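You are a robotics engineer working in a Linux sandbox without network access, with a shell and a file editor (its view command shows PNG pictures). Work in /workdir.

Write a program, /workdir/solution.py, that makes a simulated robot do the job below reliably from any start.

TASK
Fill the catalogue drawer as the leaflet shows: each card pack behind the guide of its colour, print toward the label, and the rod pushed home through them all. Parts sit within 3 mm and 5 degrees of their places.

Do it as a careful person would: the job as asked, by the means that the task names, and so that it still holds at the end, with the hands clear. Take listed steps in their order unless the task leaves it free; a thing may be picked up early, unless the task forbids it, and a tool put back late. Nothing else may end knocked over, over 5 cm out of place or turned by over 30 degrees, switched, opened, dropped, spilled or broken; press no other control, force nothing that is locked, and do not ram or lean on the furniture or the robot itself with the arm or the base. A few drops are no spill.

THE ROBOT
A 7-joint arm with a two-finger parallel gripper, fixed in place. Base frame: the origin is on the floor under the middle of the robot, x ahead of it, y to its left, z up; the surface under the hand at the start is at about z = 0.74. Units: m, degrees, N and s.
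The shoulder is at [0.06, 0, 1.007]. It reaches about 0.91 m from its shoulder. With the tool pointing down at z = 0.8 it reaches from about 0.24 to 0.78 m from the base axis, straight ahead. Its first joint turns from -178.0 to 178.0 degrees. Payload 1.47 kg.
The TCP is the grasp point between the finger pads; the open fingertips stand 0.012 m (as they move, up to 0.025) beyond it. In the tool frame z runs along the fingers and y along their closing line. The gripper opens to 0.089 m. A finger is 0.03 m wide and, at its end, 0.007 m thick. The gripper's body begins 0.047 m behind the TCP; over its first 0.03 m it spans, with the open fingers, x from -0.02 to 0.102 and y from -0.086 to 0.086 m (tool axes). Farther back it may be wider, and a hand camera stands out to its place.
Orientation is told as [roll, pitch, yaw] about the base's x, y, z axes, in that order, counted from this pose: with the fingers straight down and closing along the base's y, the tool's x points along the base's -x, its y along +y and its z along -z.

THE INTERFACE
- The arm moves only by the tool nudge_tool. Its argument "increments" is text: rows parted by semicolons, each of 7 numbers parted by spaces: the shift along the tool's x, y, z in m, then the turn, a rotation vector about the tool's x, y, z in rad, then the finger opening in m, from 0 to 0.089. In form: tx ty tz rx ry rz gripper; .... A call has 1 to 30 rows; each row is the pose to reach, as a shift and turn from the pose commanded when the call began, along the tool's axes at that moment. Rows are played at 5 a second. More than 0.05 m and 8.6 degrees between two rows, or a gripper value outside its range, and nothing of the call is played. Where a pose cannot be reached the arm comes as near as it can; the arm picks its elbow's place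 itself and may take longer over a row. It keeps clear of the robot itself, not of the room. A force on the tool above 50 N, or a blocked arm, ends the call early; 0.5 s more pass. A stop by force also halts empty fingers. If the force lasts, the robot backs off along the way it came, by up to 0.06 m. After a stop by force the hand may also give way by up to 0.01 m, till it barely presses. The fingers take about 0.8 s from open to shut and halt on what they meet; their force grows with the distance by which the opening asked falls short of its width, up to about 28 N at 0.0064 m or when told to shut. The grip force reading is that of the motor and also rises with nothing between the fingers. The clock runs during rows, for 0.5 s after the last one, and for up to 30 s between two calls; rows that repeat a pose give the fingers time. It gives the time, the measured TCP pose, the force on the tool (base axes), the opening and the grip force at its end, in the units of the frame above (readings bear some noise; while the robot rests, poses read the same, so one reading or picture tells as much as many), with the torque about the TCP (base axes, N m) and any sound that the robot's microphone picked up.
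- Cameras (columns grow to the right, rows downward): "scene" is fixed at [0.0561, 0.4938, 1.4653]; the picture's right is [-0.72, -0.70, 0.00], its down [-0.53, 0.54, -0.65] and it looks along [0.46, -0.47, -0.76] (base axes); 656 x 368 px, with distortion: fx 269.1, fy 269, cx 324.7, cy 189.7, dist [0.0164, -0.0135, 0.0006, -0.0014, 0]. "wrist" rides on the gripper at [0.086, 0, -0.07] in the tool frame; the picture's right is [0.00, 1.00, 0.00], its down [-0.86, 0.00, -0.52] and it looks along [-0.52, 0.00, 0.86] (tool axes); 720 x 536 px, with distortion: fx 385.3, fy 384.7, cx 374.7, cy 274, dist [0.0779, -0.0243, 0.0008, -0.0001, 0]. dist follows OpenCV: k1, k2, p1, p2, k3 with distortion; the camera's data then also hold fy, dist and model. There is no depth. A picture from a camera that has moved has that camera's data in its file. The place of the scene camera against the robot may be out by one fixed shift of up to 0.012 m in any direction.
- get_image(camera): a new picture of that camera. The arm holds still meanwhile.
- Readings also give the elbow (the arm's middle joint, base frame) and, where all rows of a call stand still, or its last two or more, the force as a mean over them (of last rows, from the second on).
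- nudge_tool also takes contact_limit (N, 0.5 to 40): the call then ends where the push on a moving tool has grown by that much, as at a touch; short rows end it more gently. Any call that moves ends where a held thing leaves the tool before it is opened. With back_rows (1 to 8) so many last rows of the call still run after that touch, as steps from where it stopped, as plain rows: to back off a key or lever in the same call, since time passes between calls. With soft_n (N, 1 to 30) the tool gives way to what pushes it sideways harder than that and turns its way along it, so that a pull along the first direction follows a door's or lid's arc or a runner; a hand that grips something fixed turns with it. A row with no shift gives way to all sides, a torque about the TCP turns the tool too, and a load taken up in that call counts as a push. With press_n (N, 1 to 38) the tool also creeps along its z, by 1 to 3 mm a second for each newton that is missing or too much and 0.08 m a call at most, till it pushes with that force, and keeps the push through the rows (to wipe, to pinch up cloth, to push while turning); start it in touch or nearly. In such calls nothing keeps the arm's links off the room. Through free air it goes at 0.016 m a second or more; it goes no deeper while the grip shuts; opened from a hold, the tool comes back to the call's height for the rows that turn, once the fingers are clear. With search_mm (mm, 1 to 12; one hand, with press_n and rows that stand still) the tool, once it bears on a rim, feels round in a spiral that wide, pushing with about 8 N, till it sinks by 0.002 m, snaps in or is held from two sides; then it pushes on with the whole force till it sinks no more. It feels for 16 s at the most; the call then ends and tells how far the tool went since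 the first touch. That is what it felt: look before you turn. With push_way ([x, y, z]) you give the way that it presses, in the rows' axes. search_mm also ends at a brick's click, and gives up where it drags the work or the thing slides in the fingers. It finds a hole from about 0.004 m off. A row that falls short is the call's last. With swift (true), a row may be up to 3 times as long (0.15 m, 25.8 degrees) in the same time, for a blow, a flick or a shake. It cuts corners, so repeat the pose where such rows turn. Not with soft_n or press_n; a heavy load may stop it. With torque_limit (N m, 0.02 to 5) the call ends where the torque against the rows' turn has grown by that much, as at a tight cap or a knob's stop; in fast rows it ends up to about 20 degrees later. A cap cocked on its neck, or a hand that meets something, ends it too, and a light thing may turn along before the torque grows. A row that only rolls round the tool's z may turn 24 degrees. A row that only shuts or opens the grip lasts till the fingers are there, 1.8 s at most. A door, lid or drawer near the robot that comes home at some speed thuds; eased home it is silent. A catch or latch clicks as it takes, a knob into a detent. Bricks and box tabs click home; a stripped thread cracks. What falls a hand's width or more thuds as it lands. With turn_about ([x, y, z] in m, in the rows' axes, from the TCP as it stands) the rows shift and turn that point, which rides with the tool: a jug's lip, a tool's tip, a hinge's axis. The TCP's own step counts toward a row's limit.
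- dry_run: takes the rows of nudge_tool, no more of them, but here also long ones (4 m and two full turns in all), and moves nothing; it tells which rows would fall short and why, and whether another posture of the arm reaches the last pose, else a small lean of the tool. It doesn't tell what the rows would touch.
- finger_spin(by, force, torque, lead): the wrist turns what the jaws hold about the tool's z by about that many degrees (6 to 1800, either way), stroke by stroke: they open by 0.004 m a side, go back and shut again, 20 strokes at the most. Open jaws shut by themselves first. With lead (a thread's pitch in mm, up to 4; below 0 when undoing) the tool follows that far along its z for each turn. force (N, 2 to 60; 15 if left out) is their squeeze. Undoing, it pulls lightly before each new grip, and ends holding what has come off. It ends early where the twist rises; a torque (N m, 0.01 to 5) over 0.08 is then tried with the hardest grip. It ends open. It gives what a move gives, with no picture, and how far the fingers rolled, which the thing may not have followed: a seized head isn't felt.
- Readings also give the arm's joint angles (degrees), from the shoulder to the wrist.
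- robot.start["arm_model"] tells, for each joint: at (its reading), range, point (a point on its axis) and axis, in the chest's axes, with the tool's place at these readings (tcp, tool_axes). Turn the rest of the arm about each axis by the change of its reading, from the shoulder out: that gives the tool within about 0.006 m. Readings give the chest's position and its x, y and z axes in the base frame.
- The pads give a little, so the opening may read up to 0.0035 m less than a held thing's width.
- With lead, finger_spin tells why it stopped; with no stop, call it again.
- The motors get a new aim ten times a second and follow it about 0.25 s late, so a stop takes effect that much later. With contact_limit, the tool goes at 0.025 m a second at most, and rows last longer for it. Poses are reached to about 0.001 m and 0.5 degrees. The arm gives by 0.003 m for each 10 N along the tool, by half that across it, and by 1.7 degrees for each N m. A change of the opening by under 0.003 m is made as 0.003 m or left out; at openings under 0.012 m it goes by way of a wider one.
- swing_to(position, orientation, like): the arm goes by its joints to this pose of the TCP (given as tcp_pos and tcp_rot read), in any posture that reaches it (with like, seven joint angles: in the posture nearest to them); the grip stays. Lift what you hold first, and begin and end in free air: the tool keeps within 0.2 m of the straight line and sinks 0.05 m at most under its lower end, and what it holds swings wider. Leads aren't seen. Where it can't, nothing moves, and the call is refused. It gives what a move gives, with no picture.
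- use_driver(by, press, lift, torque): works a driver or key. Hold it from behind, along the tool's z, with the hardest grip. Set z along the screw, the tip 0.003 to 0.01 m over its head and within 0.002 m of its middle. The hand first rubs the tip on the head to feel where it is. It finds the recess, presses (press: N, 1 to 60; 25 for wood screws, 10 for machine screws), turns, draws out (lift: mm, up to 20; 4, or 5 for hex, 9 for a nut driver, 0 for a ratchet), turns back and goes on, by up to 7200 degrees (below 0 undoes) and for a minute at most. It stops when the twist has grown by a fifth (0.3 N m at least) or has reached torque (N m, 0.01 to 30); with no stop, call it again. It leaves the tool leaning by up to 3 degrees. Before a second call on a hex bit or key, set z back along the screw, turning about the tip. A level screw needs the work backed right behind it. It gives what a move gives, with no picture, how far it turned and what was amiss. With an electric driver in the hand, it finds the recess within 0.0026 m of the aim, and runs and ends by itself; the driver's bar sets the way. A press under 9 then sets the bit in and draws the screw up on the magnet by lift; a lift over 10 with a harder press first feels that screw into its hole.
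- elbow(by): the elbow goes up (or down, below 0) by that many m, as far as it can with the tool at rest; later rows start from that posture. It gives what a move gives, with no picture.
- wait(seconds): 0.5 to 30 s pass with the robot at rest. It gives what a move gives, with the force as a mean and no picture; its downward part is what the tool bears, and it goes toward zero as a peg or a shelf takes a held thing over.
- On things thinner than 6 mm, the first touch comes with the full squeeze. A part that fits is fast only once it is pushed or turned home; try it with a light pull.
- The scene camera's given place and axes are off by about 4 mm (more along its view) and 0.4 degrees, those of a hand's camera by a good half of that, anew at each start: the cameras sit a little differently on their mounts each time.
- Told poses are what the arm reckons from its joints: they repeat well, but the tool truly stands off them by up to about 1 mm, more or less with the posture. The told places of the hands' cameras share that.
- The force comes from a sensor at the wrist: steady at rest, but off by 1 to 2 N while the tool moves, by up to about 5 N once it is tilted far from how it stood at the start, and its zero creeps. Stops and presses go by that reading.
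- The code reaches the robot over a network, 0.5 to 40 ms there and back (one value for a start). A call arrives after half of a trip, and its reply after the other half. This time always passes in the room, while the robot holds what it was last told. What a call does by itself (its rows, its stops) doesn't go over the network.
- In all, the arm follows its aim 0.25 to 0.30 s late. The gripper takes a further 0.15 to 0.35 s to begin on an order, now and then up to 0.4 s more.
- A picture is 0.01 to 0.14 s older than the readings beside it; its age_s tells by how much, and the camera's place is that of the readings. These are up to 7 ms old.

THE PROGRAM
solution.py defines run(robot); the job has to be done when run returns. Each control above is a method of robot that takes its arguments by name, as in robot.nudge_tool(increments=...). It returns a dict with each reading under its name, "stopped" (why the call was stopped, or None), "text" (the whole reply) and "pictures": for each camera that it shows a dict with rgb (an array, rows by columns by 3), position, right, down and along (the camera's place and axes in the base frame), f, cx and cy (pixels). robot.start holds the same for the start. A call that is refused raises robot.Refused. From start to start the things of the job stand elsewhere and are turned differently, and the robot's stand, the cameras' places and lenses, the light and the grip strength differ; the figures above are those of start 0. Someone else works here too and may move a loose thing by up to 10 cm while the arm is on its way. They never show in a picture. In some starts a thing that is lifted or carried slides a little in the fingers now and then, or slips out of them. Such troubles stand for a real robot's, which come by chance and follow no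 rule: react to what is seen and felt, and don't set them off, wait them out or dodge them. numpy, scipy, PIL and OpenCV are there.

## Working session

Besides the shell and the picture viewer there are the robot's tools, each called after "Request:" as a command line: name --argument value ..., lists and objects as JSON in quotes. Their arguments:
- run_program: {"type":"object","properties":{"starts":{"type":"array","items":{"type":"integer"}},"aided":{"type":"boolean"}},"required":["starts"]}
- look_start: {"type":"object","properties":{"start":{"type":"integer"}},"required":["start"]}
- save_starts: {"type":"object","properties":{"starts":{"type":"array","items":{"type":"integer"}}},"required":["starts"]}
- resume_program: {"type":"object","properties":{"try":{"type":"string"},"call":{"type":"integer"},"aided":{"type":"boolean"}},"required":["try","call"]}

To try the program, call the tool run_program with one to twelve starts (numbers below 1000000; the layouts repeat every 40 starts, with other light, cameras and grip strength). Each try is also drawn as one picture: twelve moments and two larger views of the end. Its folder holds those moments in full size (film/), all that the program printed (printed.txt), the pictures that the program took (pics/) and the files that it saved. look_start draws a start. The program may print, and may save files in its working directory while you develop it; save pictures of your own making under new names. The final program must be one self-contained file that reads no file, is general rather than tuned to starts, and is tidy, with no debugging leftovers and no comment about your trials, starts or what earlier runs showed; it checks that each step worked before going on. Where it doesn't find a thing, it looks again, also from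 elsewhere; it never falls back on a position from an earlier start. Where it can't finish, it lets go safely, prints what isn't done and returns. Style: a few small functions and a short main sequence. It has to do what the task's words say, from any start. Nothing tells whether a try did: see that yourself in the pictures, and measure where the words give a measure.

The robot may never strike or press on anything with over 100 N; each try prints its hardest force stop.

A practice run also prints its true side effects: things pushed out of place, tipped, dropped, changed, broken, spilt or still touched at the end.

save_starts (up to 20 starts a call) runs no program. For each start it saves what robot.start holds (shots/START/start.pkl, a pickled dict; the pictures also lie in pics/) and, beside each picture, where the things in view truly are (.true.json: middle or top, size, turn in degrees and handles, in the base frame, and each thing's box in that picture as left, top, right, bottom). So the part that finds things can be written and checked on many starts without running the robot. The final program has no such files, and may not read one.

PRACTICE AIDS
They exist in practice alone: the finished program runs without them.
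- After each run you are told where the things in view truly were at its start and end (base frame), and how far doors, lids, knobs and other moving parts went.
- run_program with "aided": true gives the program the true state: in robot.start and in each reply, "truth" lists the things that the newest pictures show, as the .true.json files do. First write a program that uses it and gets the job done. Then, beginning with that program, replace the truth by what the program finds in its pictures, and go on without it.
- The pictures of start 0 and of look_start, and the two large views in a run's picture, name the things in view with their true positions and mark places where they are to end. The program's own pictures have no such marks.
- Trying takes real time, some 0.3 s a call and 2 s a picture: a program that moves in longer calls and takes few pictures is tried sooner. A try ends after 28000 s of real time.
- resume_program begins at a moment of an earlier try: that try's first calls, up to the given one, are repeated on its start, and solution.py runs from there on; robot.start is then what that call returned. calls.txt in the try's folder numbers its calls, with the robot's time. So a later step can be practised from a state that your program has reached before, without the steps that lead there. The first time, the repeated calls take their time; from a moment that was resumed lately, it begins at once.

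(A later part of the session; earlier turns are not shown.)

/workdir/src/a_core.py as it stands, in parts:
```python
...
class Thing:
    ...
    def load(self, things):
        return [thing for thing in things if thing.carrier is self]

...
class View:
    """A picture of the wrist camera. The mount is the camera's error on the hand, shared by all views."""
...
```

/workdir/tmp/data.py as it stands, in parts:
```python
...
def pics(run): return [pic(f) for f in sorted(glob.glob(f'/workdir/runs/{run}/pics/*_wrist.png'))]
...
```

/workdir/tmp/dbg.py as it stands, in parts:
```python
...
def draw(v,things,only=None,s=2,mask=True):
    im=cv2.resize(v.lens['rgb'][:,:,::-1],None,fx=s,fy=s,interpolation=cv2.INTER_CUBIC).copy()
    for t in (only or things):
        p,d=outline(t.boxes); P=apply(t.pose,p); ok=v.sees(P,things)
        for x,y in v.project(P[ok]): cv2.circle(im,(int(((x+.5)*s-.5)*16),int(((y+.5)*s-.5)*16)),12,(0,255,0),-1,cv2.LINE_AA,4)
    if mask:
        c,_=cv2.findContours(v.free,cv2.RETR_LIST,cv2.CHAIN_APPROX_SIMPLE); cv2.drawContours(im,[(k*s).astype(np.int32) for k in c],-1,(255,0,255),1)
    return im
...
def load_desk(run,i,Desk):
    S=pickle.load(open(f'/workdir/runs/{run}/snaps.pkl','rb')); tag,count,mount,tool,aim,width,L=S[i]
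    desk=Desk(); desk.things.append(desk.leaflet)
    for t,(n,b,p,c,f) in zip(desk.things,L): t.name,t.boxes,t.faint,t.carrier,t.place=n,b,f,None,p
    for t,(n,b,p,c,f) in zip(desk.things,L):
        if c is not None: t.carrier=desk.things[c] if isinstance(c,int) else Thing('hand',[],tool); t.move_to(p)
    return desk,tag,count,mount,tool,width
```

```bash
cd /workdir; for s in 86 91 109 118; do echo "=== $s"; cut -c1-190 runs/018_start$s/log.txt | tail -n 45; done
```

```text
=== 86
  stop stopped in row 20: the force on the tool changed by as much as was ask [ -1.2   0.4 -13.9] [-0.8, -0.1, 0.4]
   squared [ 0.8  1.2 -0.1] [-0.8, -0.1, 0.4]
   drawer 0.7 [-0.2 -0.3] -0.1
   hand 1 0.91 [ 0.7  0.1 -3.1] [ 0.2  0.1 -0. ]
   down [-0.1 -1.1 13.1] [0.1 0.1 0.3] [-0.1, -0.4, -1.3]
   drawer 0.67 [0.  0.1] 0.0
   placed 0.97 [ 0.2 -0.9  0.3] [ 0.1 -0.   0.3]
orange guide grip 1 0 0 28 lift 0 t 309.4
   guide stand 0.66 [-0.2 -0.5] -0.2
   part 0.69
   gripped 2.1 23.7 [-0.1, -0.3, 0.2]
   drawer 0.65 [-0.1 -0.2] 0.0
  stop stopped in row 6: the force on the tool changed by as much as was aske [3.2 1.3 0.1] [-0.7, -0.5, -0.2]
   corner [ 0.3  1.  49.8] [-4.9  0.1 -0. ] [-0.7, -0.5, -0.2]
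  stop stopped in row 7: the force on the tool changed by as much as was aske [-0.1 -0.4 -4.4] [-0.5, -0.2, 1.1]
   down [-0.1  0.8  4.9] [-0.3 -0.2 -0. ] [-0.5, -0.2, 1.1]
   drawer 0.61 [-0.3  0.1] -0.0
   placed 0.75 [-0.8  0.1  0.2] [ 0.1 -0.1 -0. ]
orange pack grip 1 0 -44 11 lift 13 t 342.8
   pack stand 1.0 [-0.1 -0.4] -0.0
   part 1.0
   gripped 23.9 27.2 [-0.1, -0.4, 0.5]
   drawer 0.62 [0.4 0.2] 0.3
   hand 1 1.0 [-0.5 -0.3 -0.4] [-0.4 -0.2  0.1]
   down [ 0.3 -0.6 13.5] [-0.2 -0.1 -0.3] [-0.1, -0.3, -1.4]
   drawer 0.5 [0.1 0.1] -0.1
   placed 0.95 [ 0.2 -0.5  0.7] [ 0.1  0.  -0.1]
blue guide grip 1 0 0 28 lift 0 t 373.9
   guide stand 0.66 [0.5 0.3] 0.4
   part 1.0
   gripped 2.1 23.7 [0.2, -0.8, 0.1]
   drawer 0.62 [-0.3 -0.2] -0.2
  stop stopped in row 6: the force on the tool changed by as much as was aske [4.2 0.6 0.1] [-0.8, -0.2, 0.1]
   corner [-0.7 -0.2 49.8] [-5.2  0.2  0.1] [-0.8, -0.2, 0.1]
   down [0.4 0.4 0. ] [-0.  -0.2  0.1] [-0.4, 0.5, 0.3]
   drawer 0.59 [0.2 0.3] 0.0
   placed 0.7 [-0.3  0.2  0.1] [ 0.1 -0.2  0. ]
blue pack grip 1 0 44 11 lift 13 t 408.2
   pack stand 0.96 [0.3 0.5] 0.0
   part 0.93
   gripped 23.9 27.0 [-0.6, -0.3, 1.0]
DROPPED stopped in row 8: the held thing left the tool; the commanded pose is now the measured one [532.  149.7 949.5] 423.5 heard: thud
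blue pack grip 1 0 44 11 lift 13 t 425.3
   pack stand 0.69 [-0.2 -0.4] 0.0
   part 0.05
=== 91
drawer 0.34 [ 573.4 -160.9] -88.4 [ 1.6 -0.2  2.1 -0.  -0.1 -0.2]
drawer 0.87 [ 566.4 -160.5] -88.3 [ 0.2 -0.5  2.8 -0.1 -0.  -0.3]
guide stand 0.78 [ 536.1 -518.2] 109.3 [ 0.2 -0.5  2.8 -0.1 -0.  -0.3]
pack stand 0.81 [628.9 174.4] 101.9 [ 0.2 -0.5  2.8 -0.1 -0.  -0.3]
pack stand 0.88 [385.8 172.5] 93.5 [ 0.2 -0.5  2.8 -0.1 -0.  -0.3]
rod rest 0.79 [ 401.8 -331.5] -97.0 [ 0.2 -0.5  2.8 -0.1 -0.  -0.3]
colours 0.3671485656946758 ['rod', 'green guide', 'purple guide', 'blue guide', 'red guide', 'white guide', 'orange guide', 'yellow guide', 'follower', 'blue pack', 'red pack', 'purple pack'
drawer 0.87 [ 566.4 -160.6] -88.3 [-0.  -0.6  2.8 -0.2  0.  -0.2]
guide stand 0.74 [ 536. -518.] 109.3 [-0.  -0.6  2.8 -0.2  0.  -0.2]
pack stand 0.88 [385.6 172.3] 93.5 [-0.  -0.6  2.8 -0.2  0.  -0.2]
pack stand 0.82 [629. 174.] 101.8 [-0.  -0.6  2.8 -0.2  0.  -0.2]
rod rest 0.77 [ 401.4 -331.4] -97.1 [-0.  -0.6  2.8 -0.2  0.  -0.2]
colours 0.36897025748564966 ['rod', 'green guide', 'purple guide', 'blue guide', 'red guide', 'white guide', 'orange guide', 'yellow guide', 'yellow pack', 'orange pack', 'white pack', 'gree
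=== 109
  stop stopped in row 5: the force on the tool changed by as much as was aske [  5.3   0.2 -11.1] [-0.4, 0.5, -0.5]
   down [ 0.3  3.2 46.2] [-3.  -0.4 -0.3] [-0.4, 0.5, -0.5]
CAUGHT purple guide
  stop stopped in row 20: the force on the tool changed by as much as was ask [ -0.9   0.4 -13.7] [-0.2, 0.4, 0.0]
   squared [-0.6 -0.7 -0.3] [-0.2, 0.4, 0.0]
   drawer 0.65 [-0.2 -0.1] 0.0
  stop stopped in row 21: the force on the tool changed by as much as was ask [-8.8  0.6 -0.8] [1.1, 0.3, -0.8]
   felt -0.6 [1.1, 0.3, -0.8]
  stop stopped in row 3: the force on the tool changed by as much as was aske [-6.7 -0.6  0.3] [0.4, 0.0, -0.3]
   corner [ 0.3 -3.  49.5] [-5.4  0.1  0.2] [0.4, 0.0, -0.3]
  stop stopped in row 5: the force on the tool changed by as much as was aske [  4.9  -0.3 -11.1] [-0.4, 0.1, -0.6]
   down [ 0.6 -1.2 46.2] [-2.8 -0.2 -0.1] [-0.4, 0.1, -0.6]
CAUGHT purple guide
  stop stopped in row 21: the force on the tool changed by as much as was ask [ -1.    0.4 -13.7] [-0.3, -0.3, 0.1]
   squared [-0.2 -0.5 -0.3] [-0.3, -0.3, 0.1]
   drawer 0.67 [0.1 0.2] -0.0
  stop stopped in row 19: the force on the tool changed by as much as was ask [-9.4  0.2 -0.6] [0.8, 0.2, -0.8]
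   felt 0.3 [0.8, 0.2, -0.8]
  stop stopped in row 3: the force on the tool changed by as much as was aske [-6.9 -0.6 -0.6] [1.5, 0.3, 0.2]
   corner [ 0.5 -2.8 50.5] [-5.1 -0.   0. ] [1.5, 0.3, 0.2]
  stop stopped in row 6: the force on the tool changed by as much as was aske [  5.9   0.9 -10. ] [-0.5, -0.1, -0.6]
   down [-0.7  0.1 45.1] [-2.8 -0.   0. ] [-0.5, -0.1, -0.6]
CAUGHT purple guide
  stop stopped in row 21: the force on the tool changed by as much as was ask [ -2.7   0.1 -13.2] [-0.5, 0.1, 0.1]
   squared [ 0.1 -2.8 -0.8] [-0.5, 0.1, 0.1]
   drawer 0.66 [-0. -0.] -0.0
  stop stopped in row 21: the force on the tool changed by as much as was ask [-9.6 -0.8 -0.4] [0.5, 0.3, -0.1]
   felt 0.4 [0.5, 0.3, -0.1]
  stop stopped in row 3: the force on the tool changed by as much as was aske [-6.5  0.5 -0.5] [1.3, 0.2, 0.4]
   corner [-0.7 -2.7 50.4] [-5.4 -0.  -0.4] [1.3, 0.2, 0.4]
  stop stopped in row 6: the force on the tool changed by as much as was aske [ 5.5  0.6 -8.8] [-0.2, 0.1, -0.5]
   down [-0.3  0.2 43.8] [-2.4 -0.1  0.2] [-0.2, 0.1, -0.5]
CAUGHT purple guide
  stop stopped in row 22: the force on the tool changed by as much as was ask [ -3.5  -0.4 -13.6] [-0.4, 0.1, -0.1]
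   squared [ 0.3 -4.  -0.4] [-0.4, 0.1, -0.1]
   drawer 0.61 [-0.1  0. ] -0.0
  stop stopped in row 21: the force on the tool changed by as much as was ask [-9.3 -0.3 -0.8] [0.4, 0.2, 0.0]
   felt 0.4 [0.4, 0.2, 0.0]
  stop stopped in row 3: the force on the tool changed by as much as was aske [-6.9  0.2 -0.4] [0.6, 0.1, 0.2]
   corner [-0.6 -2.9 50.3] [-5.2  0.2 -0.1] [0.6, 0.1, 0.2]
  stop stopped in row 6: the force on the tool changed by as much as was aske [  5.3   0.5 -10.1] [-0.1, 0.0, -0.3]
   down [ 0.2 -0.5 45.2] [-2.7 -0.5 -0.1] [-0.1, 0.0, -0.3]
CAUGHT purple guide
  stop stopped in row 21: the force on the tool changed by as much as was ask [ -3.2  -0.7 -13.6] [-0.2, -0.1, -0.1]
   squared [ 0.5 -3.2 -0.4] [-0.2, -0.1, -0.1]
=== 118
   placed 0.89 [ 0.1 -0.1  0.2] [ 0.2 -0.2 -0. ]
white pack grip 1 0 0 11 lift 16 t 140.0
   pack stand 0.77 [-0.4 -0.2] -0.1
   part 1.0
   gripped 24.1 27.5 [-0.4, -0.4, 1.4]
   drawer 0.76 [ 0.5 -0.2] -0.0
   hand 1 0.99 [ 0.3 -0.3  0.5] [ 0.1  0.3 -0.1]
   down [-0.2 -0.1 16.5] [-0.1  0.2  0. ] [0.7, -0.2, -1.5]
   drawer 0.76 [-0.3 -0.1] -0.1
   placed 0.97 [ 0.1 -0.4 -0.2] [-0.2 -0.1 -0.1]
purple guide grip 1 0 0 28 lift 0 t 166.7
   guide stand 0.68 [ 0.8 -0. ] 0.1
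   part 0.87
   gripped 1.9 24.7 [0.2, 1.0, 0.0]
   drawer 0.73 [0.3 0.1] 0.0
  stop stopped in row 4: the force on the tool changed by as much as was aske [4.5 0.5 0.1] [0.2, 0.6, -0.3]
   corner [-0.3 -0.2 49.8] [-4.9  0.2  0. ] [0.2, 0.6, -0.3]
   down [-0.3 -0.2  0.1] [-0.2  0.   0. ] [-0.7, 2.5, 0.6]
   drawer 0.71 [-0.3  0.1] 0.0
   placed 0.78 [ 0.2 -0.3  0.3] [ 0.  -0.1 -0.1]
purple pack grip 1 20 -20 11 lift 37 t 200.8
   pack stand 0.94 [-0.3  0.3] 0.1
   part 1.0
   gripped 24.1 27.9 [-1.1, -0.4, 1.7]
DROPPED stopped in row 4: the held thing left the tool; the commanded pose is now the measured one [701.  401.  863.2] 215.1 chest axes: [[1.0, 0.0, 0.0], [0.0, 1.0, 0.0], [0.0, 0.0, 1.0]]
purple pack grip 1 20 -20 11 lift 37 t 217.0
   pack stand 0.81 [ 0.  -0.2] -0.0
   part 0.65
   gripped 24.1 28.1 [-0.7, -0.4, 0.7]
   drawer 0.74 [ 0.1 -0.3] -0.0
   hand 5 0.6 [ 0.7 -2.3 -0.7] [-0.2  0.2 -0.3]
  stop stopped in row 17: the force on the tool changed by as much as was ask [-0.7 -0.3 -3.1] [-0.5, -0.2, 1.0]
   down [-0.2  0.4 40.5] [-0.2  0.  -0.1] [-0.5, -0.2, 1.0]
CAUGHT purple pack
  stop stopped in row 16: the force on the tool changed by as much as was ask [ -0.1   0.9 -20.2] [-0.3, 0.1, 1.1]
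   squared [0.8 1.2 6.6] [-0.3, 0.1, 1.1]
   drawer 0.75 [0.1 0. ] 0.1
   hand 5 0.56 [ 1.  -0.6  0.3] [ 0.2  0.3 -0.3]
   down [-1.  -1.5 36. ] [-0.8  0.1 -0.1] [-0.4, -0.2, -0.9]
   drawer 0.56 [-0.   0.2] -0.0
   placed 0.18 [ 0.8 -0.1  0. ] [ 0.   0.1 -0. ]
  stop stopped in row 8: the force on the tool changed by as much as was aske [  0.4  -0.9 -49.9] [0.2, 0.0, 1.2]
  stop stopped in row 21: the force on the tool changed by as much as was ask [ -1.1   0.3 -14.6] [1.0, 0.5, 0.9]
  stop stopped in row 8: the force on the tool changed by as much as was aske [  1.2  -0.3 -49.7] [0.7, -0.2, 0.1]
PRESSED purple pack [46.9 11.6 46.7]
```

View /workdir/runs/018_start86/film.png

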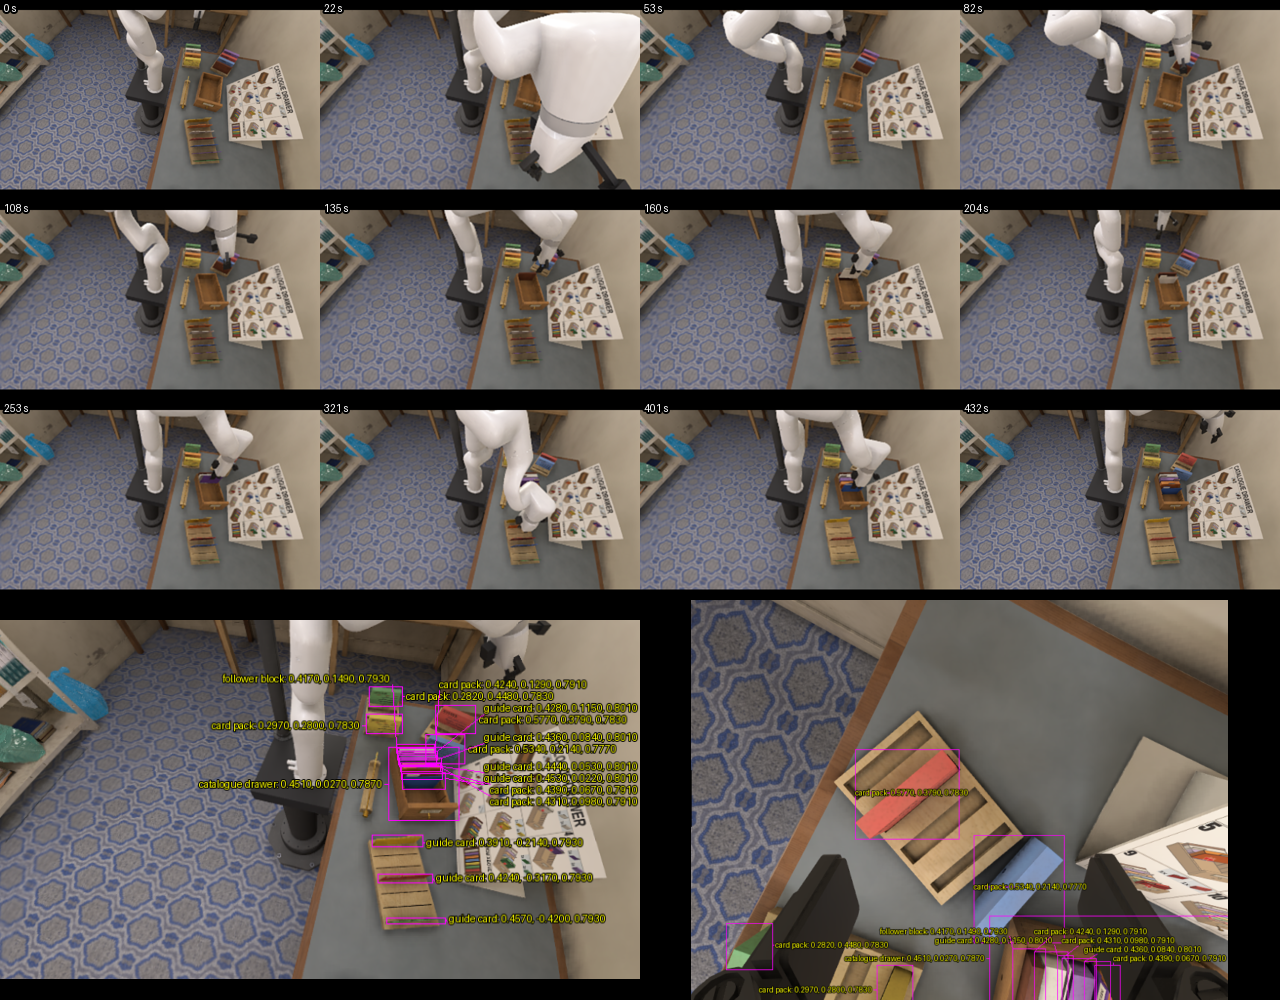

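```bash
cd /workdir && f(){ cut -c1-170 runs/018_start$1/log.txt | sed 's/stop stopped in row/stop row/; s/: the force on the tool changed by as much as was ask[e]*//' ; }; echo == 106; f 106 | tail -n 40; echo == 98; f 98 | tail -n 32; echo == 96; f 96 | sed -n '8,50p'
```

```text
== 106
   drawer 0.89 [ 0.  -0.1] -0.0
  stop row 13 [ -0.4  -0.1 -25.2] [-0.5, 0.5, 0.1]
AGAIN drawer 0.48 [-64.1  35. ] 0.4
follower grip 1 0 0 28 lift 4 t 117.7
   pack stand 0.81 [-0.1 -0.1] -0.0
   part 0.88
   gripped 13.9 27.8 [-0.1, -0.2, 0.2]
   drawer 0.5 [-0.1 -0.1] -0.1
  stop row 7 [ -0.5   1.9 -38.6] [0.0, 0.2, -1.2]
   down [ 1.9  0.8 43.1] [ 0.3  0.  -0.2] [0.0, 0.2, -1.2]
CAUGHT follower
  stop row 16 [ -1.7   0.1 -22.5] [0.0, 0.2, -1.0]
   squared [0.  1.5 8.5] [0.0, 0.2, -1.0]
   drawer 0.49 [ 0.2 -0.2] 0.1
  stop None [ 9.6  0.7 -0.4] [0.7, 0.3, -1.1]
   felt -1.0 [0.7, 0.3, -1.1]
  stop row 9 [ -1.2   1.5 -29.9] [0.4, 0.2, -1.0]
   down [ 1.9  1.2 34.4] [ 0.  -0.2 -0.1] [0.4, 0.2, -1.0]
CAUGHT follower
  stop row 22 [ -2.2   0.6 -11.9] [0.3, 0.0, -1.2]
   squared [ 0.8  2.3 -2.1] [0.3, 0.0, -1.2]
   drawer 0.46 [ 0.1 -0.1] 0.0
  stop row 12 [  6.8   1.4 -23.9] [0.1, 0.3, -1.5]
   down [ 1.2 -6.7 28.4] [ 0.1  0.  -0. ] [0.1, 0.3, -1.5]
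CAUGHT follower
  stop row 16 [ -1.8   1.4 -22.2] [-0.1, 0.3, -1.1]
   squared [1.1 2.1 8.2] [-0.1, 0.3, -1.1]
   drawer 0.43 [-0.2  0. ] 0.0
  stop None [ 8.7 -0.9  0.4] [0.4, 0.4, -1.3]
   felt -2.1 [0.4, 0.4, -1.3]
  stop row 14 [  0.3   1.4 -14.7] [-0.1, 0.5, -1.1]
   down [ 1.6 -0.2 19.2] [ 0.1 -0.2 -0.4] [-0.1, 0.5, -1.1]
   drawer 0.25 [-0.1  0.3] -0.2
AGAIN drawer 0.4 [0.  0.6] -0.1
AGAIN drawer 0.61 [ 0.  -5.5] -0.0
   placed 0.1 [-0.7  0.4  0.1] [-0.1 -0.2  0.2]
  stop row 20 [  0.3   0.1 -11.4] [-1.3, 0.4, 0.8]
  stop row 6 [ -0.9  -0.2 -54.6] [0.0, 0.3, 0.1]
  stop row 20 [  0.8   0.2 -10.9] [-1.5, 0.5, 0.6]
PRESSED follower [ 8.4 51.6  7.9]
== 98
   down [0.2 1.  0.2] [ 0.  -0.1  0.2] [0.2, -0.3, 0.2]
   drawer 0.7 [-0.1 -0. ] 0.1
   placed 0.85 [ 0.2  0.5 -0.1] [-0.3 -0.1  0.2]
yellow pack grip 1 0 0 11 lift 13 t 523.4
   pack stand 0.97 [ 0.8 -1.2] -0.0
   part 0.98
   gripped 24.0 27.9 [0.0, 0.0, 0.3]
   drawer 0.78 [-0.8  1.3] -0.0
   hand 1 0.96 [-0.1  0.1  0. ] [ 0.  -0.4  0.1]
   down [ 0.8  0.  13.3] [ 0.  -0.2  0.2] [0.5, 0.1, -1.2]
   drawer 0.71 [ 0.4 -0. ] -0.0
   placed 0.77 [ 0.7  0.2 -0.3] [0.1 0.1 0.9]
slide guide stand [-29.   27.5   0. ] [90. -0. 26.]
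  stop row 10 [ 0.1  0.1 -4. ] [0.4, 0.1, 0.4]
   press [-2.8, 2.4, 7.3]
   slid [2.3, -2.5, 5.4]
AGAIN guide stand 0.8 [ 0.6 -0.5] 0.3
slide guide stand [-29.1  27.5   0. ] [90. -0. 26.]
  stop row 10 [-0.1  0.2 -4. ] [0.3, 0.2, 0.6]
   press [-2.4, 2.3, 7.3]
   slid [2.3, -2.4, 5.4]
AGAIN guide stand 0.81 [2.5 0.6] 0.7
slide guide stand [-29.1  27.4   0. ] [90.  0. 26.]
  stop row 11 [-0.3 -0.3 -4.2] [0.5, -0.3, 0.7]
   press [-2.6, 2.3, 7.5]
   slid [2.8, -2.3, 5.8]
AGAIN guide stand 0.82 [1.2 0.5] 0.1
slide guide stand [-29.1  27.4   0. ] [90.  0. 26.]
  stop row 10 [ 0.5 -0.3 -4. ] [0.7, 0.1, 0.4]
   press [-2.4, 2.3, 7.5]
   slid [3.3, -2.0, 5.5]
AGAIN guide stand 0.8 [0.5 0.6] 0.1
== 96
print 0.003 0.107
print 0.02 0.098
leaflet [840.  28.] -90.00000000000001
drawer move 0 0 -14 0
   drawer 0.93 [-0.1 -0.2] -0.0
AGAIN drawer 0.53 [0.6 5. ] 0.3
drawer move 0 0 -14 0
   drawer 0.52 [-0.   0.5] 0.2
AGAIN drawer 0.44 [-0.1  5.3] 0.3
drawer move 0 0 -14 0
   drawer 0.5 [-0.   0.1] -0.0
AGAIN drawer 0.83 [  8.4 -61.5] -0.8
drawer move 0 0 -14 0
   drawer 0.92 [-0.  -0.1] -0.1
AGAIN drawer 0.44 [0.1 4.5] -0.1
follower grip 1 0 0 28 lift 4 t 228.3
   pack stand 0.71 [ 0.5 -0.1] -0.0
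   part 1.0
   gripped 14.0 27.5 [-0.1, -0.4, 0.5]
   drawer 0.51 [0.4 1.1] 0.8
  stop row 6 [ -0.8   2.1 -43.7] [-0.3, -0.8, -1.0]
   down [ 2.4  0.9 48.2] [ 0.4 -0.1  0. ] [-0.3, -0.8, -1.0]
CAUGHT follower
  stop row 22 [ -2.2  -1.  -13.5] [-0.4, -0.6, 0.1]
   squared [-0.5  2.3 -0.5] [-0.4, -0.6, 0.1]
   drawer 0.6 [ 0.1 -0. ] -0.1
  stop row 19 [ 9.9  2.6 -0.2] [-0.7, -1.0, -0.8]
   felt 5.7 [-0.7, -1.0, -0.8]
   down [-0.2 -0.3  4.1] [ 0.  0. -0.] [0.2, -1.3, -1.2]
   drawer 0.59 [-0.3  0.2] -0.3
   placed 0.36 [ 0.  -0.5  1.4] [-0.1  0.2  0.6]
PRESSED follower [-1.9 -2.  -1.8]
white guide grip 1 0 0 28 lift 0 t 305.1
   guide stand 0.68 [-0.7 -0.2] 0.0
   part 0.96
   gripped 2.0 25.0 [-1.1, 0.3, 0.2]
   drawer 0.54 [-0.3 -0.1] 0.1
  stop row 8 [-0.6 -0.3 -7.7] [-0.3, -0.8, 1.2]
   corner FAILED [-0.3 -0.7 57.5] [-4.7  0.1  0.2] [-0.3, -0.8, 1.2]
CAUGHT white guide
  stop row 21 [  0.9   0.2 -13.8] [-0.7, -1.1, 0.6]
   squared [ 0.4 -1.  -0.2] [-0.7, -1.1, 0.6]
   drawer 0.54 [ 0.3 -0.1] -0.0
```

```bash
cd /workdir && f(){ cut -c1-170 runs/018_start$1/log.txt | sed 's/stop stopped in row/stop row/; s/: the force on the tool changed by as much as was ask[e]*//' ; }; echo == 119; f 119 | tail -n 22; echo == 82; f 82 | sed -n '8,50p'; echo == 109;  f 109 | sed -n '1,52p'; grep -h DROPPED runs/018*/log.txt | cut -c1-200
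```

```text
== 119
   corner [ 0.1  0.7 49.5] [-5.  -0.   0.1] [-0.3, -0.2, -0.4]
   down [-0.3  1.2 35.3] [-0.1  0.2  0. ] [-0.4, -0.2, -0.3]
   drawer 0.76 [-0.1 -0. ] -0.1
   placed 0.8 [-0.3 -0.1  0.1] [0.2 0.3 0.2]
red pack grip 1 10 44 11 lift 21 t 550.3
   pack stand 0.92 [-0. -0.] 0.0
   part 0.92
   gripped 24.1 28.0 [-0.5, 0.0, 0.1]
   drawer 0.75 [ 0. -0.] -0.1
   hand 1 0.89 [ 0.4 -0.   0.3] [-0.  0.  0.]
   down [ 0.1 -0.  21.5] [-0.  -0.1 -0.2] [0.1, 0.1, -1.7]
   drawer 0.75 [0.2 0.1] 0.3
   placed 0.96 [-0.5  0.5 -0.3] [-0.1 -0.  -0.3]
rod plan (20, 15, 0) t 579.0
   rod rest 0.59 [-0.3 -0.3] -0.1
   rod 0.57 [-0.2 -0.  32. ]
   drawer 1.0 [-1.  -0.8] -0.1
  stop None [  7.5 -15.2  -2.3] [0.4, 0.2, -1.7]
  stop None [  1.9  -4.3 -23.4] [0.1, 0.2, -1.4]
  stop row 26 [-6.  16.4  0.4] [-0.7, -1.9, -1.3]
   rod in False [13.4  1.4 24.6] [-0.7, -1.9, -1.3] [0.09, 0.11, 0.1]
DROPPED stopped in row 10: the held thing left the tool; the commanded pose is now the measured one [ 675.8 -225.2 1000.3] 616.9 heard: thud
== 82
print 0.025 0.1
print 0.02 0.127
leaflet [792. -48.] -87.0
drawer move 0 0 -20 0
   drawer 0.73 [ 0.2 -0.1] 0.0
AGAIN drawer 0.73 [-0.4 -0.1] 0.2
follower grip 1 0 0 28 lift 4 t 115.7
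   pack stand 0.78 [-0.6 -0.1] 0.1
   part 0.84
   gripped 14.0 28.1 [0.1, 0.2, -0.1]
   drawer 0.84 [0.3 0.1] 0.1
   down [-0.1 -1.   4. ] [-0.2 -0.1  0.2] [-0.5, -0.6, -0.8]
   drawer 0.54 [-0.4  0.4] -0.1
   placed 0.51 [-0.  -0.8 -0.9] [ 0.1  0.  -0.2]
white guide grip 1 0 0 28 lift 0 t 141.4
   guide stand 0.61 [-0.2  0.4] 0.2
   part 0.87
   gripped 2.0 24.2 [-1.0, 1.8, 0.1]
   drawer 0.71 [-0.   0.1] 0.0
  stop row 8 [ 1.  -1.3 -5.1] [-1.6, 1.0, 0.2]
   corner FAILED [-0.5 -3.5 54.9] [-5.1  0.   0.2] [-1.6, 1.0, 0.2]
CAUGHT white guide
  stop row 20 [ -1.   -0.2 -14.2] [-0.6, 0.0, 0.6]
   squared [-0.5  0.8  0.2] [-0.6, 0.0, 0.6]
   drawer 0.66 [ 0.  -0.2] -0.0
  stop row 20 [ 8.8 -5.9  0.6] [-0.7, 0.5, 0.0]
   felt 1.1 [-0.7, 0.5, 0.0]
  stop row 3 [ 4.6 -3.  -3. ] [-0.2, -1.0, 2.4]
   corner [ 0.5 -2.  52.9] [-5.6 -0.2 -0.2] [-0.2, -1.0, 2.4]
  stop row 7 [ -6.3   5.1 -11.7] [-0.8, -0.7, 0.0]
   down [ 0.5  3.2 46.7] [-2.6  0.  -0.2] [-0.8, -0.7, 0.0]
CAUGHT white guide
  stop row 11 [ -1.9   0.3 -27.1] [-1.1, 0.7, 1.4]
   squared [-1.   2.1 13.1] [-1.1, 0.7, 1.4]
   drawer 0.74 [-0.3  0. ] 0.1
  stop row 30 [ 2.7 -1.5  1. ] [-0.4, 0.4, 0.0]
   felt -5.7 [-0.4, 0.4, 0.0]
  stop row 2 [ 4.9 -3.8 -0.3] [-0.8, 0.5, 0.0]
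   corner [-0.3 -2.3 50.2] [-5.2  0.   0. ] [-0.8, 0.5, 0.0]
  stop row 3 [ -0.5  -0.3 -35.4] [-1.0, 0.8, -0.1]
   down [-0.4 -1.5 35.9] [ 0.4 -0.1 -0.1] [-1.0, 0.8, -0.1]
CAUGHT white guide
  stop row 19 [  0.2   0.4 -14.6] [-0.4, 0.2, 0.5]
== 109
drawer 0.91 [478.5  -0.5] 91.4 [-1.1 -4.  -1.4  0.   0.1 -0.1]
guide stand 0.83 [ 464.2 -340.4] 88.5 [-1.1 -4.  -1.4  0.   0.1 -0.1]
pack stand 0.87 [559.3 308.9] 78.6 [-1.1 -4.  -1.4  0.   0.1 -0.1]
pack stand 0.89 [346.8 336.3] 90.8 [-1.1 -4.  -1.4  0.   0.1 -0.1]
rod rest 0.78 [ 339.1 -132.4] -84.6 [-1.1 -4.  -1.4  0.   0.1 -0.1]
colours 0.17090975998722824 ['rod', 'green guide', 'purple guide', 'blue guide', 'red guide', 'white guide', 'orange guide', 'yellow guide', 'follower', 'blue pack', 'red
tabs [-0.0, 0.49, 0.57, 0.48, 0.45, 0.0, 0.54]
print 0.005 0.134
print -0.002 0.142
leaflet [656. -76.] -93.00000000000003
follower grip -1 0 0 28 lift 4 t 79.9
   pack stand 0.71 [-0.1  0.5] 0.1
   part 1.0
   gripped 14.0 28.5 [-0.3, 0.5, -0.3]
   drawer 0.86 [ 1.3 -0.4] 0.1
   down [-0.1 -0.3  4.7] [ 0.1 -0.2  0.1] [-0.2, 0.3, -0.9]
   drawer 0.76 [ 0.2 -0.1] 0.0
   placed 0.88 [-0.1 -0.5 -0.2] [ 0.2  0.3 -0.4]
white guide grip -1 0 0 28 lift 0 t 118.3
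   guide stand 0.58 [-0.8 -0.2] 0.2
   part 0.79
   gripped 2.0 24.4 [-0.3, 1.3, 0.1]
   drawer 0.73 [-0.3  0.2] 0.0
  stop row 5 [-4.3  0.2 -0.2] [0.8, 0.1, -0.7]
   corner [-0.3 -0.2 50.1] [-5.1  0.  -0. ] [0.8, 0.1, -0.7]
   down [0.2 0.4 0.5] [0.  0.1 0.1] [-0.4, 0.5, -0.4]
   drawer 0.73 [-0.9  0.1] 0.0
   placed 0.85 [-0.1  0.5  0.2] [-0.   0.1 -0.1]
white pack grip -1 0 0 11 lift 16 t 156.8
   pack stand 0.71 [-0.2  0.9] 0.1
   part 1.0
   gripped 24.1 27.8 [-0.7, 0.2, -0.1]
   drawer 0.7 [ 0.8 -0.1] -0.1
   hand 1 0.91 [ 0.3 -0.3  1. ] [ 0.   0.9 -0.1]
  stop row 8 [ -0.4  -0.1 -62.3] [-0.3, 0.2, -1.8]
   down [-0.1 -0.4 78.8] [ 0.   0.2 -0.1] [-0.3, 0.2, -1.8]
CAUGHT white pack
  stop row 18 [  0.4  -0.3 -14.4] [-1.1, -0.1, -0.1]
   squared [0.5 0.1 0.4] [-1.1, -0.1, -0.1]
   drawer 0.65 [0.  0.1] 0.0
   hand 1 0.94 [0.3 0.1 0.3] [-0.1  0.1  0.1]
   down [ 0.1  0.3 16.3] [-0.  -0.   0.1] [-0.3, 0.1, -1.9]
   drawer 0.61 [ 0.  -0.4] 0.1
   placed 0.94 [0.2 0.3 0.4] [-0.  0. -0.]
purple guide grip -1 0 0 28 lift 0 t 206.3
   guide stand 0.63 [0.7 0.4] 0.0
   part 0.98
   gripped 2.0 24.1 [-0.4, 0.1, -0.4]
   drawer 0.68 [-0.8  0.3] -0.0
  stop row 3 [-7.8  0.6 -0.9] [1.8, 0.5, 0.2]
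   corner [-0.9 -4.  50.8] [-5.4  0.1  0.1] [1.8, 0.5, 0.2]
  stop row 6 [  5.6   0.5 -10.3] [0.1, 0.0, -0.6]
DROPPED stopped in row 4: the held thing left the tool; the commanded pose is now the measured one [701.  401.  863.2] 215.1 chest axes: [[1.0, 0.0, 0.0], [0.0, 1.0, 0.0], [0.0, 0.0, 1.0]]
DROPPED stopped in row 10: the held thing left the tool; the commanded pose is now the measured one [ 675.8 -225.2 1000.3] 616.9 heard: thud
DROPPED stopped in row 8: the held thing left the tool; the commanded pose is now the measured one [532.  149.7 949.5] 423.5 heard: thud
```

```bash
cd /workdir && cat tmp/dbg.py tmp/data.py tmp/mp.py tmp/res.py; ls runs/018_start106 runs/018_start106/pics | head -30; head -20 runs/018_start106/log.txt | cut -c1-200
```

```text
import sys; sys.path.insert(0,'/workdir/src'); sys.path.insert(0,'/workdir/tmp')
from a_core import *
from data import *
import data
np.set_printoptions(precision=2,suppress=True,linewidth=170)
def draw(v,things,only=None,s=2,mask=True):
    im=cv2.resize(v.lens['rgb'][:,:,::-1],None,fx=s,fy=s,interpolation=cv2.INTER_CUBIC).copy()
    for t in (only or things):
        p,d=outline(t.boxes); P=apply(t.pose,p); ok=v.sees(P,things)
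        for x,y in v.project(P[ok]): cv2.circle(im,(int(((x+.5)*s-.5)*16),int(((y+.5)*s-.5)*16)),12,(0,255,0),-1,cv2.LINE_AA,4)
    if mask:
        c,_=cv2.findContours(v.free,cv2.RETR_LIST,cv2.CHAIN_APPROX_SIMPLE); cv2.drawContours(im,[(k*s).astype(np.int32) for k in c],-1,(255,0,255),1)
    return im
def tpose(t,z=TABLE): return pose(t['centre'][0]*1e3,t['centre'][1]*1e3,z,yaw=t['yaw'])
import pickle
def load_desk(run,i,Desk):
    S=pickle.load(open(f'/workdir/runs/{run}/snaps.pkl','rb')); tag,count,mount,tool,aim,width,L=S[i]
    desk=Desk(); desk.things.append(desk.leaflet)
    for t,(n,b,p,c,f) in zip(desk.things,L): t.name,t.boxes,t.faint,t.carrier,t.place=n,b,f,None,p
    for t,(n,b,p,c,f) in zip(desk.things,L):
        if c is not None: t.carrier=desk.things[c] if isinstance(c,int) else Thing('hand',[],tool); t.move_to(p)
    return desk,tag,count,mount,tool,width
import glob,json,cv2,numpy as np
def pic(f):
    j=json.load(open(f[:-3]+'json')); j['rgb']=cv2.imread(f)[:,:,::-1].copy(); return j
def pics(run): return [pic(f) for f in sorted(glob.glob(f'/workdir/runs/{run}/pics/*_wrist.png'))]
def truth(s): return json.load(open(f'/workdir/shots/{s}/pics/000_scene.true.json'))['things']
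NAMES=['drawer']+[k+' '+c for c in ['red','green','yellow','blue','orange','purple','white'] for k in ('guide','pack')]+['follower']
S12=[3,4,7,8,11,13,16,18,26,29,37,38]
def proj(j,X):
    R=np.array([j['right'],j['down'],j['along']]); K=np.array([[j['f'],0,j['cx']],[0,j['fy'],j['cy']],[0,0,1]])
    return cv2.projectPoints((np.array(X,float).reshape(-1,3)-j['position'])@R.T,np.zeros(3),np.zeros(3),K,np.array(j['dist'],float))[0][:,0]
import sys,cv2,numpy as np,glob
# usage: mp.py out ncols scale files...
out=sys.argv[1]; n=int(sys.argv[2]); sc=float(sys.argv[3]); ims=[]
for f in sys.argv[4:]:
    im=cv2.imread(f); im=cv2.resize(im,None,fx=sc,fy=sc,interpolation=cv2.INTER_CUBIC if sc>1 else cv2.INTER_AREA)
    cv2.putText(im,f.split('/')[-1][:-4],(5,20),0,0.6,(0,0,255),2); ims.append(im)
h=max(i.shape[0] for i in ims); w=max(i.shape[1] for i in ims)
ims=[cv2.copyMakeBorder(i,0,h-i.shape[0],0,w-i.shape[1],0) for i in ims]
while len(ims)%n: ims.append(ims[0]*0)
cv2.imwrite(out,np.vstack([np.hstack(ims[i:i+n]) for i in range(0,len(ims),n)]))
def resume(robot, run_, i, start=0):
    import pickle
    if 'arm_model' not in robot.start:
        robot.start['arm_model'] = pickle.load(open(f'/workdir/shots/{start}/start.pkl', 'rb'))['arm_model']
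    arm = Arm(robot)
    tag, count, mount, tool, aim, width, L = pickle.load(open(f'/workdir/runs/{run_}/snaps.pkl', 'rb'))[i]
    desk = Desk(); desk.things.append(desk.leaflet)
    for t, (n, b, p, c, f) in zip(desk.things, L): t.name, t.boxes, t.faint, t.carrier, t.place = n, b, f, None, p
    for t, (n, b, p, c, f) in zip(desk.things, L):
        if c is not None: t.carrier = desk.things[c] if isinstance(c, int) else Thing('hand', [], tool); t.move_to(p)
    arm.mount[:] = mount; arm.count = 0
    print('resumed', tag, np.abs(tool - arm.pose)[:3, 3])
    if width < 60: arm.opening = 0
    return arm, desk
runs/018_start106:
calls.txt
film
film.png
log.txt
pics
printed.txt
snaps.pkl
solution.py

runs/018_start106/pics:
000_scene.json
000_scene.png
000_wrist.json
000_wrist.png
001_wrist.json
001_wrist.png
009_wrist.json
009_wrist.png
012_wrist.json
012_wrist.png
016_wrist.json
016_wrist.png
021_wrist.json
021_wrist.png
024_wrist.json
024_wrist.png
028_wrist.json
028_wrist.png
033_wrist.json
drawer 0.9 [ 684.6 -122.7] -88.4 [ 0.3 -4.6 -4.3 -0.3  0.  -0. ]
guide stand 0.76 [ 601.8 -463.4] 55.4 [ 0.3 -4.6 -4.3 -0.3  0.  -0. ]
pack stand 0.92 [473.7 230.9] 90.5 [ 0.3 -4.6 -4.3 -0.3  0.  -0. ]
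pack stand 0.82 [655.8 211.8] 98.2 [ 0.3 -4.6 -4.3 -0.3  0.  -0. ]
rod rest 0.79 [ 515.  -225.8] -74.7 [ 0.3 -4.6 -4.3 -0.3  0.  -0. ]
colours 0.08569500185857758 ['rod', 'green guide', 'purple guide', 'blue guide', 'red guide', 'white guide', 'orange guide', 'yellow guide', 'yellow pack', 'orange pack', 'white pack', 'green pack', '
tabs [0.0, 0.49, 0.67, 0.66, 0.75, 0.01, 0.56]
print 0.0 0.098
print -0.0 0.094
leaflet [ 828. -144.] -96.00000000000001
drawer move -30 10 6 40
   drawer 0.89 [ 0.  -0.1] -0.0
  stop stopped in row 13: the force on the tool changed by as much as was ask [ -0.4  -0.1 -25.2] [-0.5, 0.5, 0.1]
AGAIN drawer 0.48 [-64.1  35. ] 0.4
follower grip 1 0 0 28 lift 4 t 117.7
   pack stand 0.81 [-0.1 -0.1] -0.0
   part 0.88
   gripped 13.9 27.8 [-0.1, -0.2, 0.2]
   drawer 0.5 [-0.1 -0.1] -0.1
  stop stopped in row 7: the force on the tool changed by as much as was aske [ -0.5   1.9 -38.6] [0.0, 0.2, -1.2]
```

View /workdir/runs/018_start106/film.png

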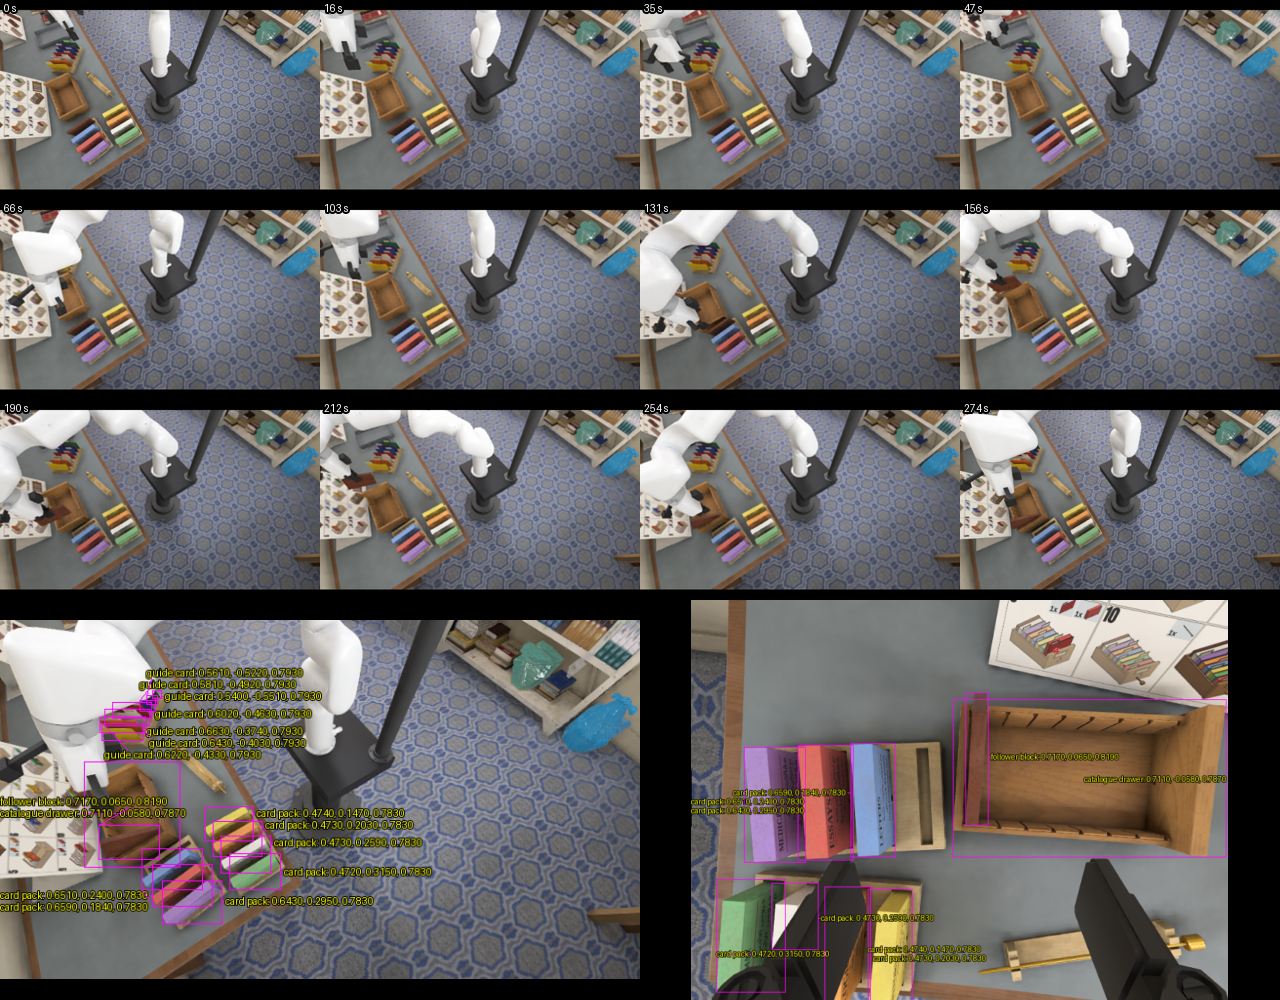

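```bash
cd /workdir && cat > tmp/show.py <<'EOF'
# usage: show.py run snapindex[,..] out [only-names]  -> overlays of the believed poses on the picture of each snap
from dbg import *
from d_job import Desk
run=sys.argv[1]; P=pics(run); ims=[]
S=pickle.load(open(f'/workdir/runs/{run}/snaps.pkl','rb'))
if len(sys.argv)<3:
    print([(i,s[0],s[1]) for i,s in enumerate(S)]); sys.exit()
s=float(sys.argv[4]) if len(sys.argv)>4 else 1.3
for i in map(int,sys.argv[2].split(',')):
    desk,tag,count,mount,tool,width=load_desk(run,i,Desk)
    v=View(P[count],mount,width)
    im=draw(v,desk.things,s=s); cv2.putText(im,f'{i} {tag}',(5,20),0,0.6,(0,0,255),2); ims.append(im)
n=2 if len(ims)>1 else 1
while len(ims)%n: ims.append(ims[0]*0)
cv2.imwrite(sys.argv[3],np.vstack([np.hstack(ims[i:i+n]) for i in range(0,len(ims),n)]))
EOF
cd tmp; python show.py 018_start82; python show.py 018_start109
```

```text
[(0, 'survey', 15), (1, 'again', 17), (2, 'follower', 18), (3, 'follower', 19), (4, 'follower', 20), (5, 'white guide', 21), (6, 'white guide', 22), (7, 'caught', 23), (8, 'white guide', 24), (9, 'caught', 25), (10, 'white guide', 26), (11, 'caught', 27), (12, 'white guide', 28), (13, 'caught', 29), (14, 'white guide', 30), (15, 'caught', 31), (16, 'white guide', 32), (17, 'caught', 33), (18, 'white guide', 34), (19, 'caught', 35), (20, 'failed', 35)]
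[(0, 'survey', 15), (1, 'follower', 16), (2, 'follower', 17), (3, 'follower', 18), (4, 'white guide', 19), (5, 'white guide', 20), (6, 'white guide', 21), (7, 'white pack', 22), (8, 'white pack', 23), (9, 'caught', 24), (10, 'white pack', 25), (11, 'white pack', 26), (12, 'purple guide', 27), (13, 'purple guide', 28), (14, 'caught', 29), (15, 'purple guide', 30), (16, 'caught', 31), (17, 'purple guide', 32), (18, 'caught', 33), (19, 'purple guide', 34), (20, 'caught', 35), (21, 'purple guide', 36), (22, 'caught', 37), (23, 'purple guide', 38), (24, 'caught', 39), (25, 'purple guide', 40), (26, 'caught', 41), (27, 'failed', 41)]
```

```bash
cd /workdir/tmp; python show.py 018_start82 5,6,7,9 o1.png 1.3; python show.py 018_start109 12,13,14,16 o2.png 1.3
```

```text
(no output)
```

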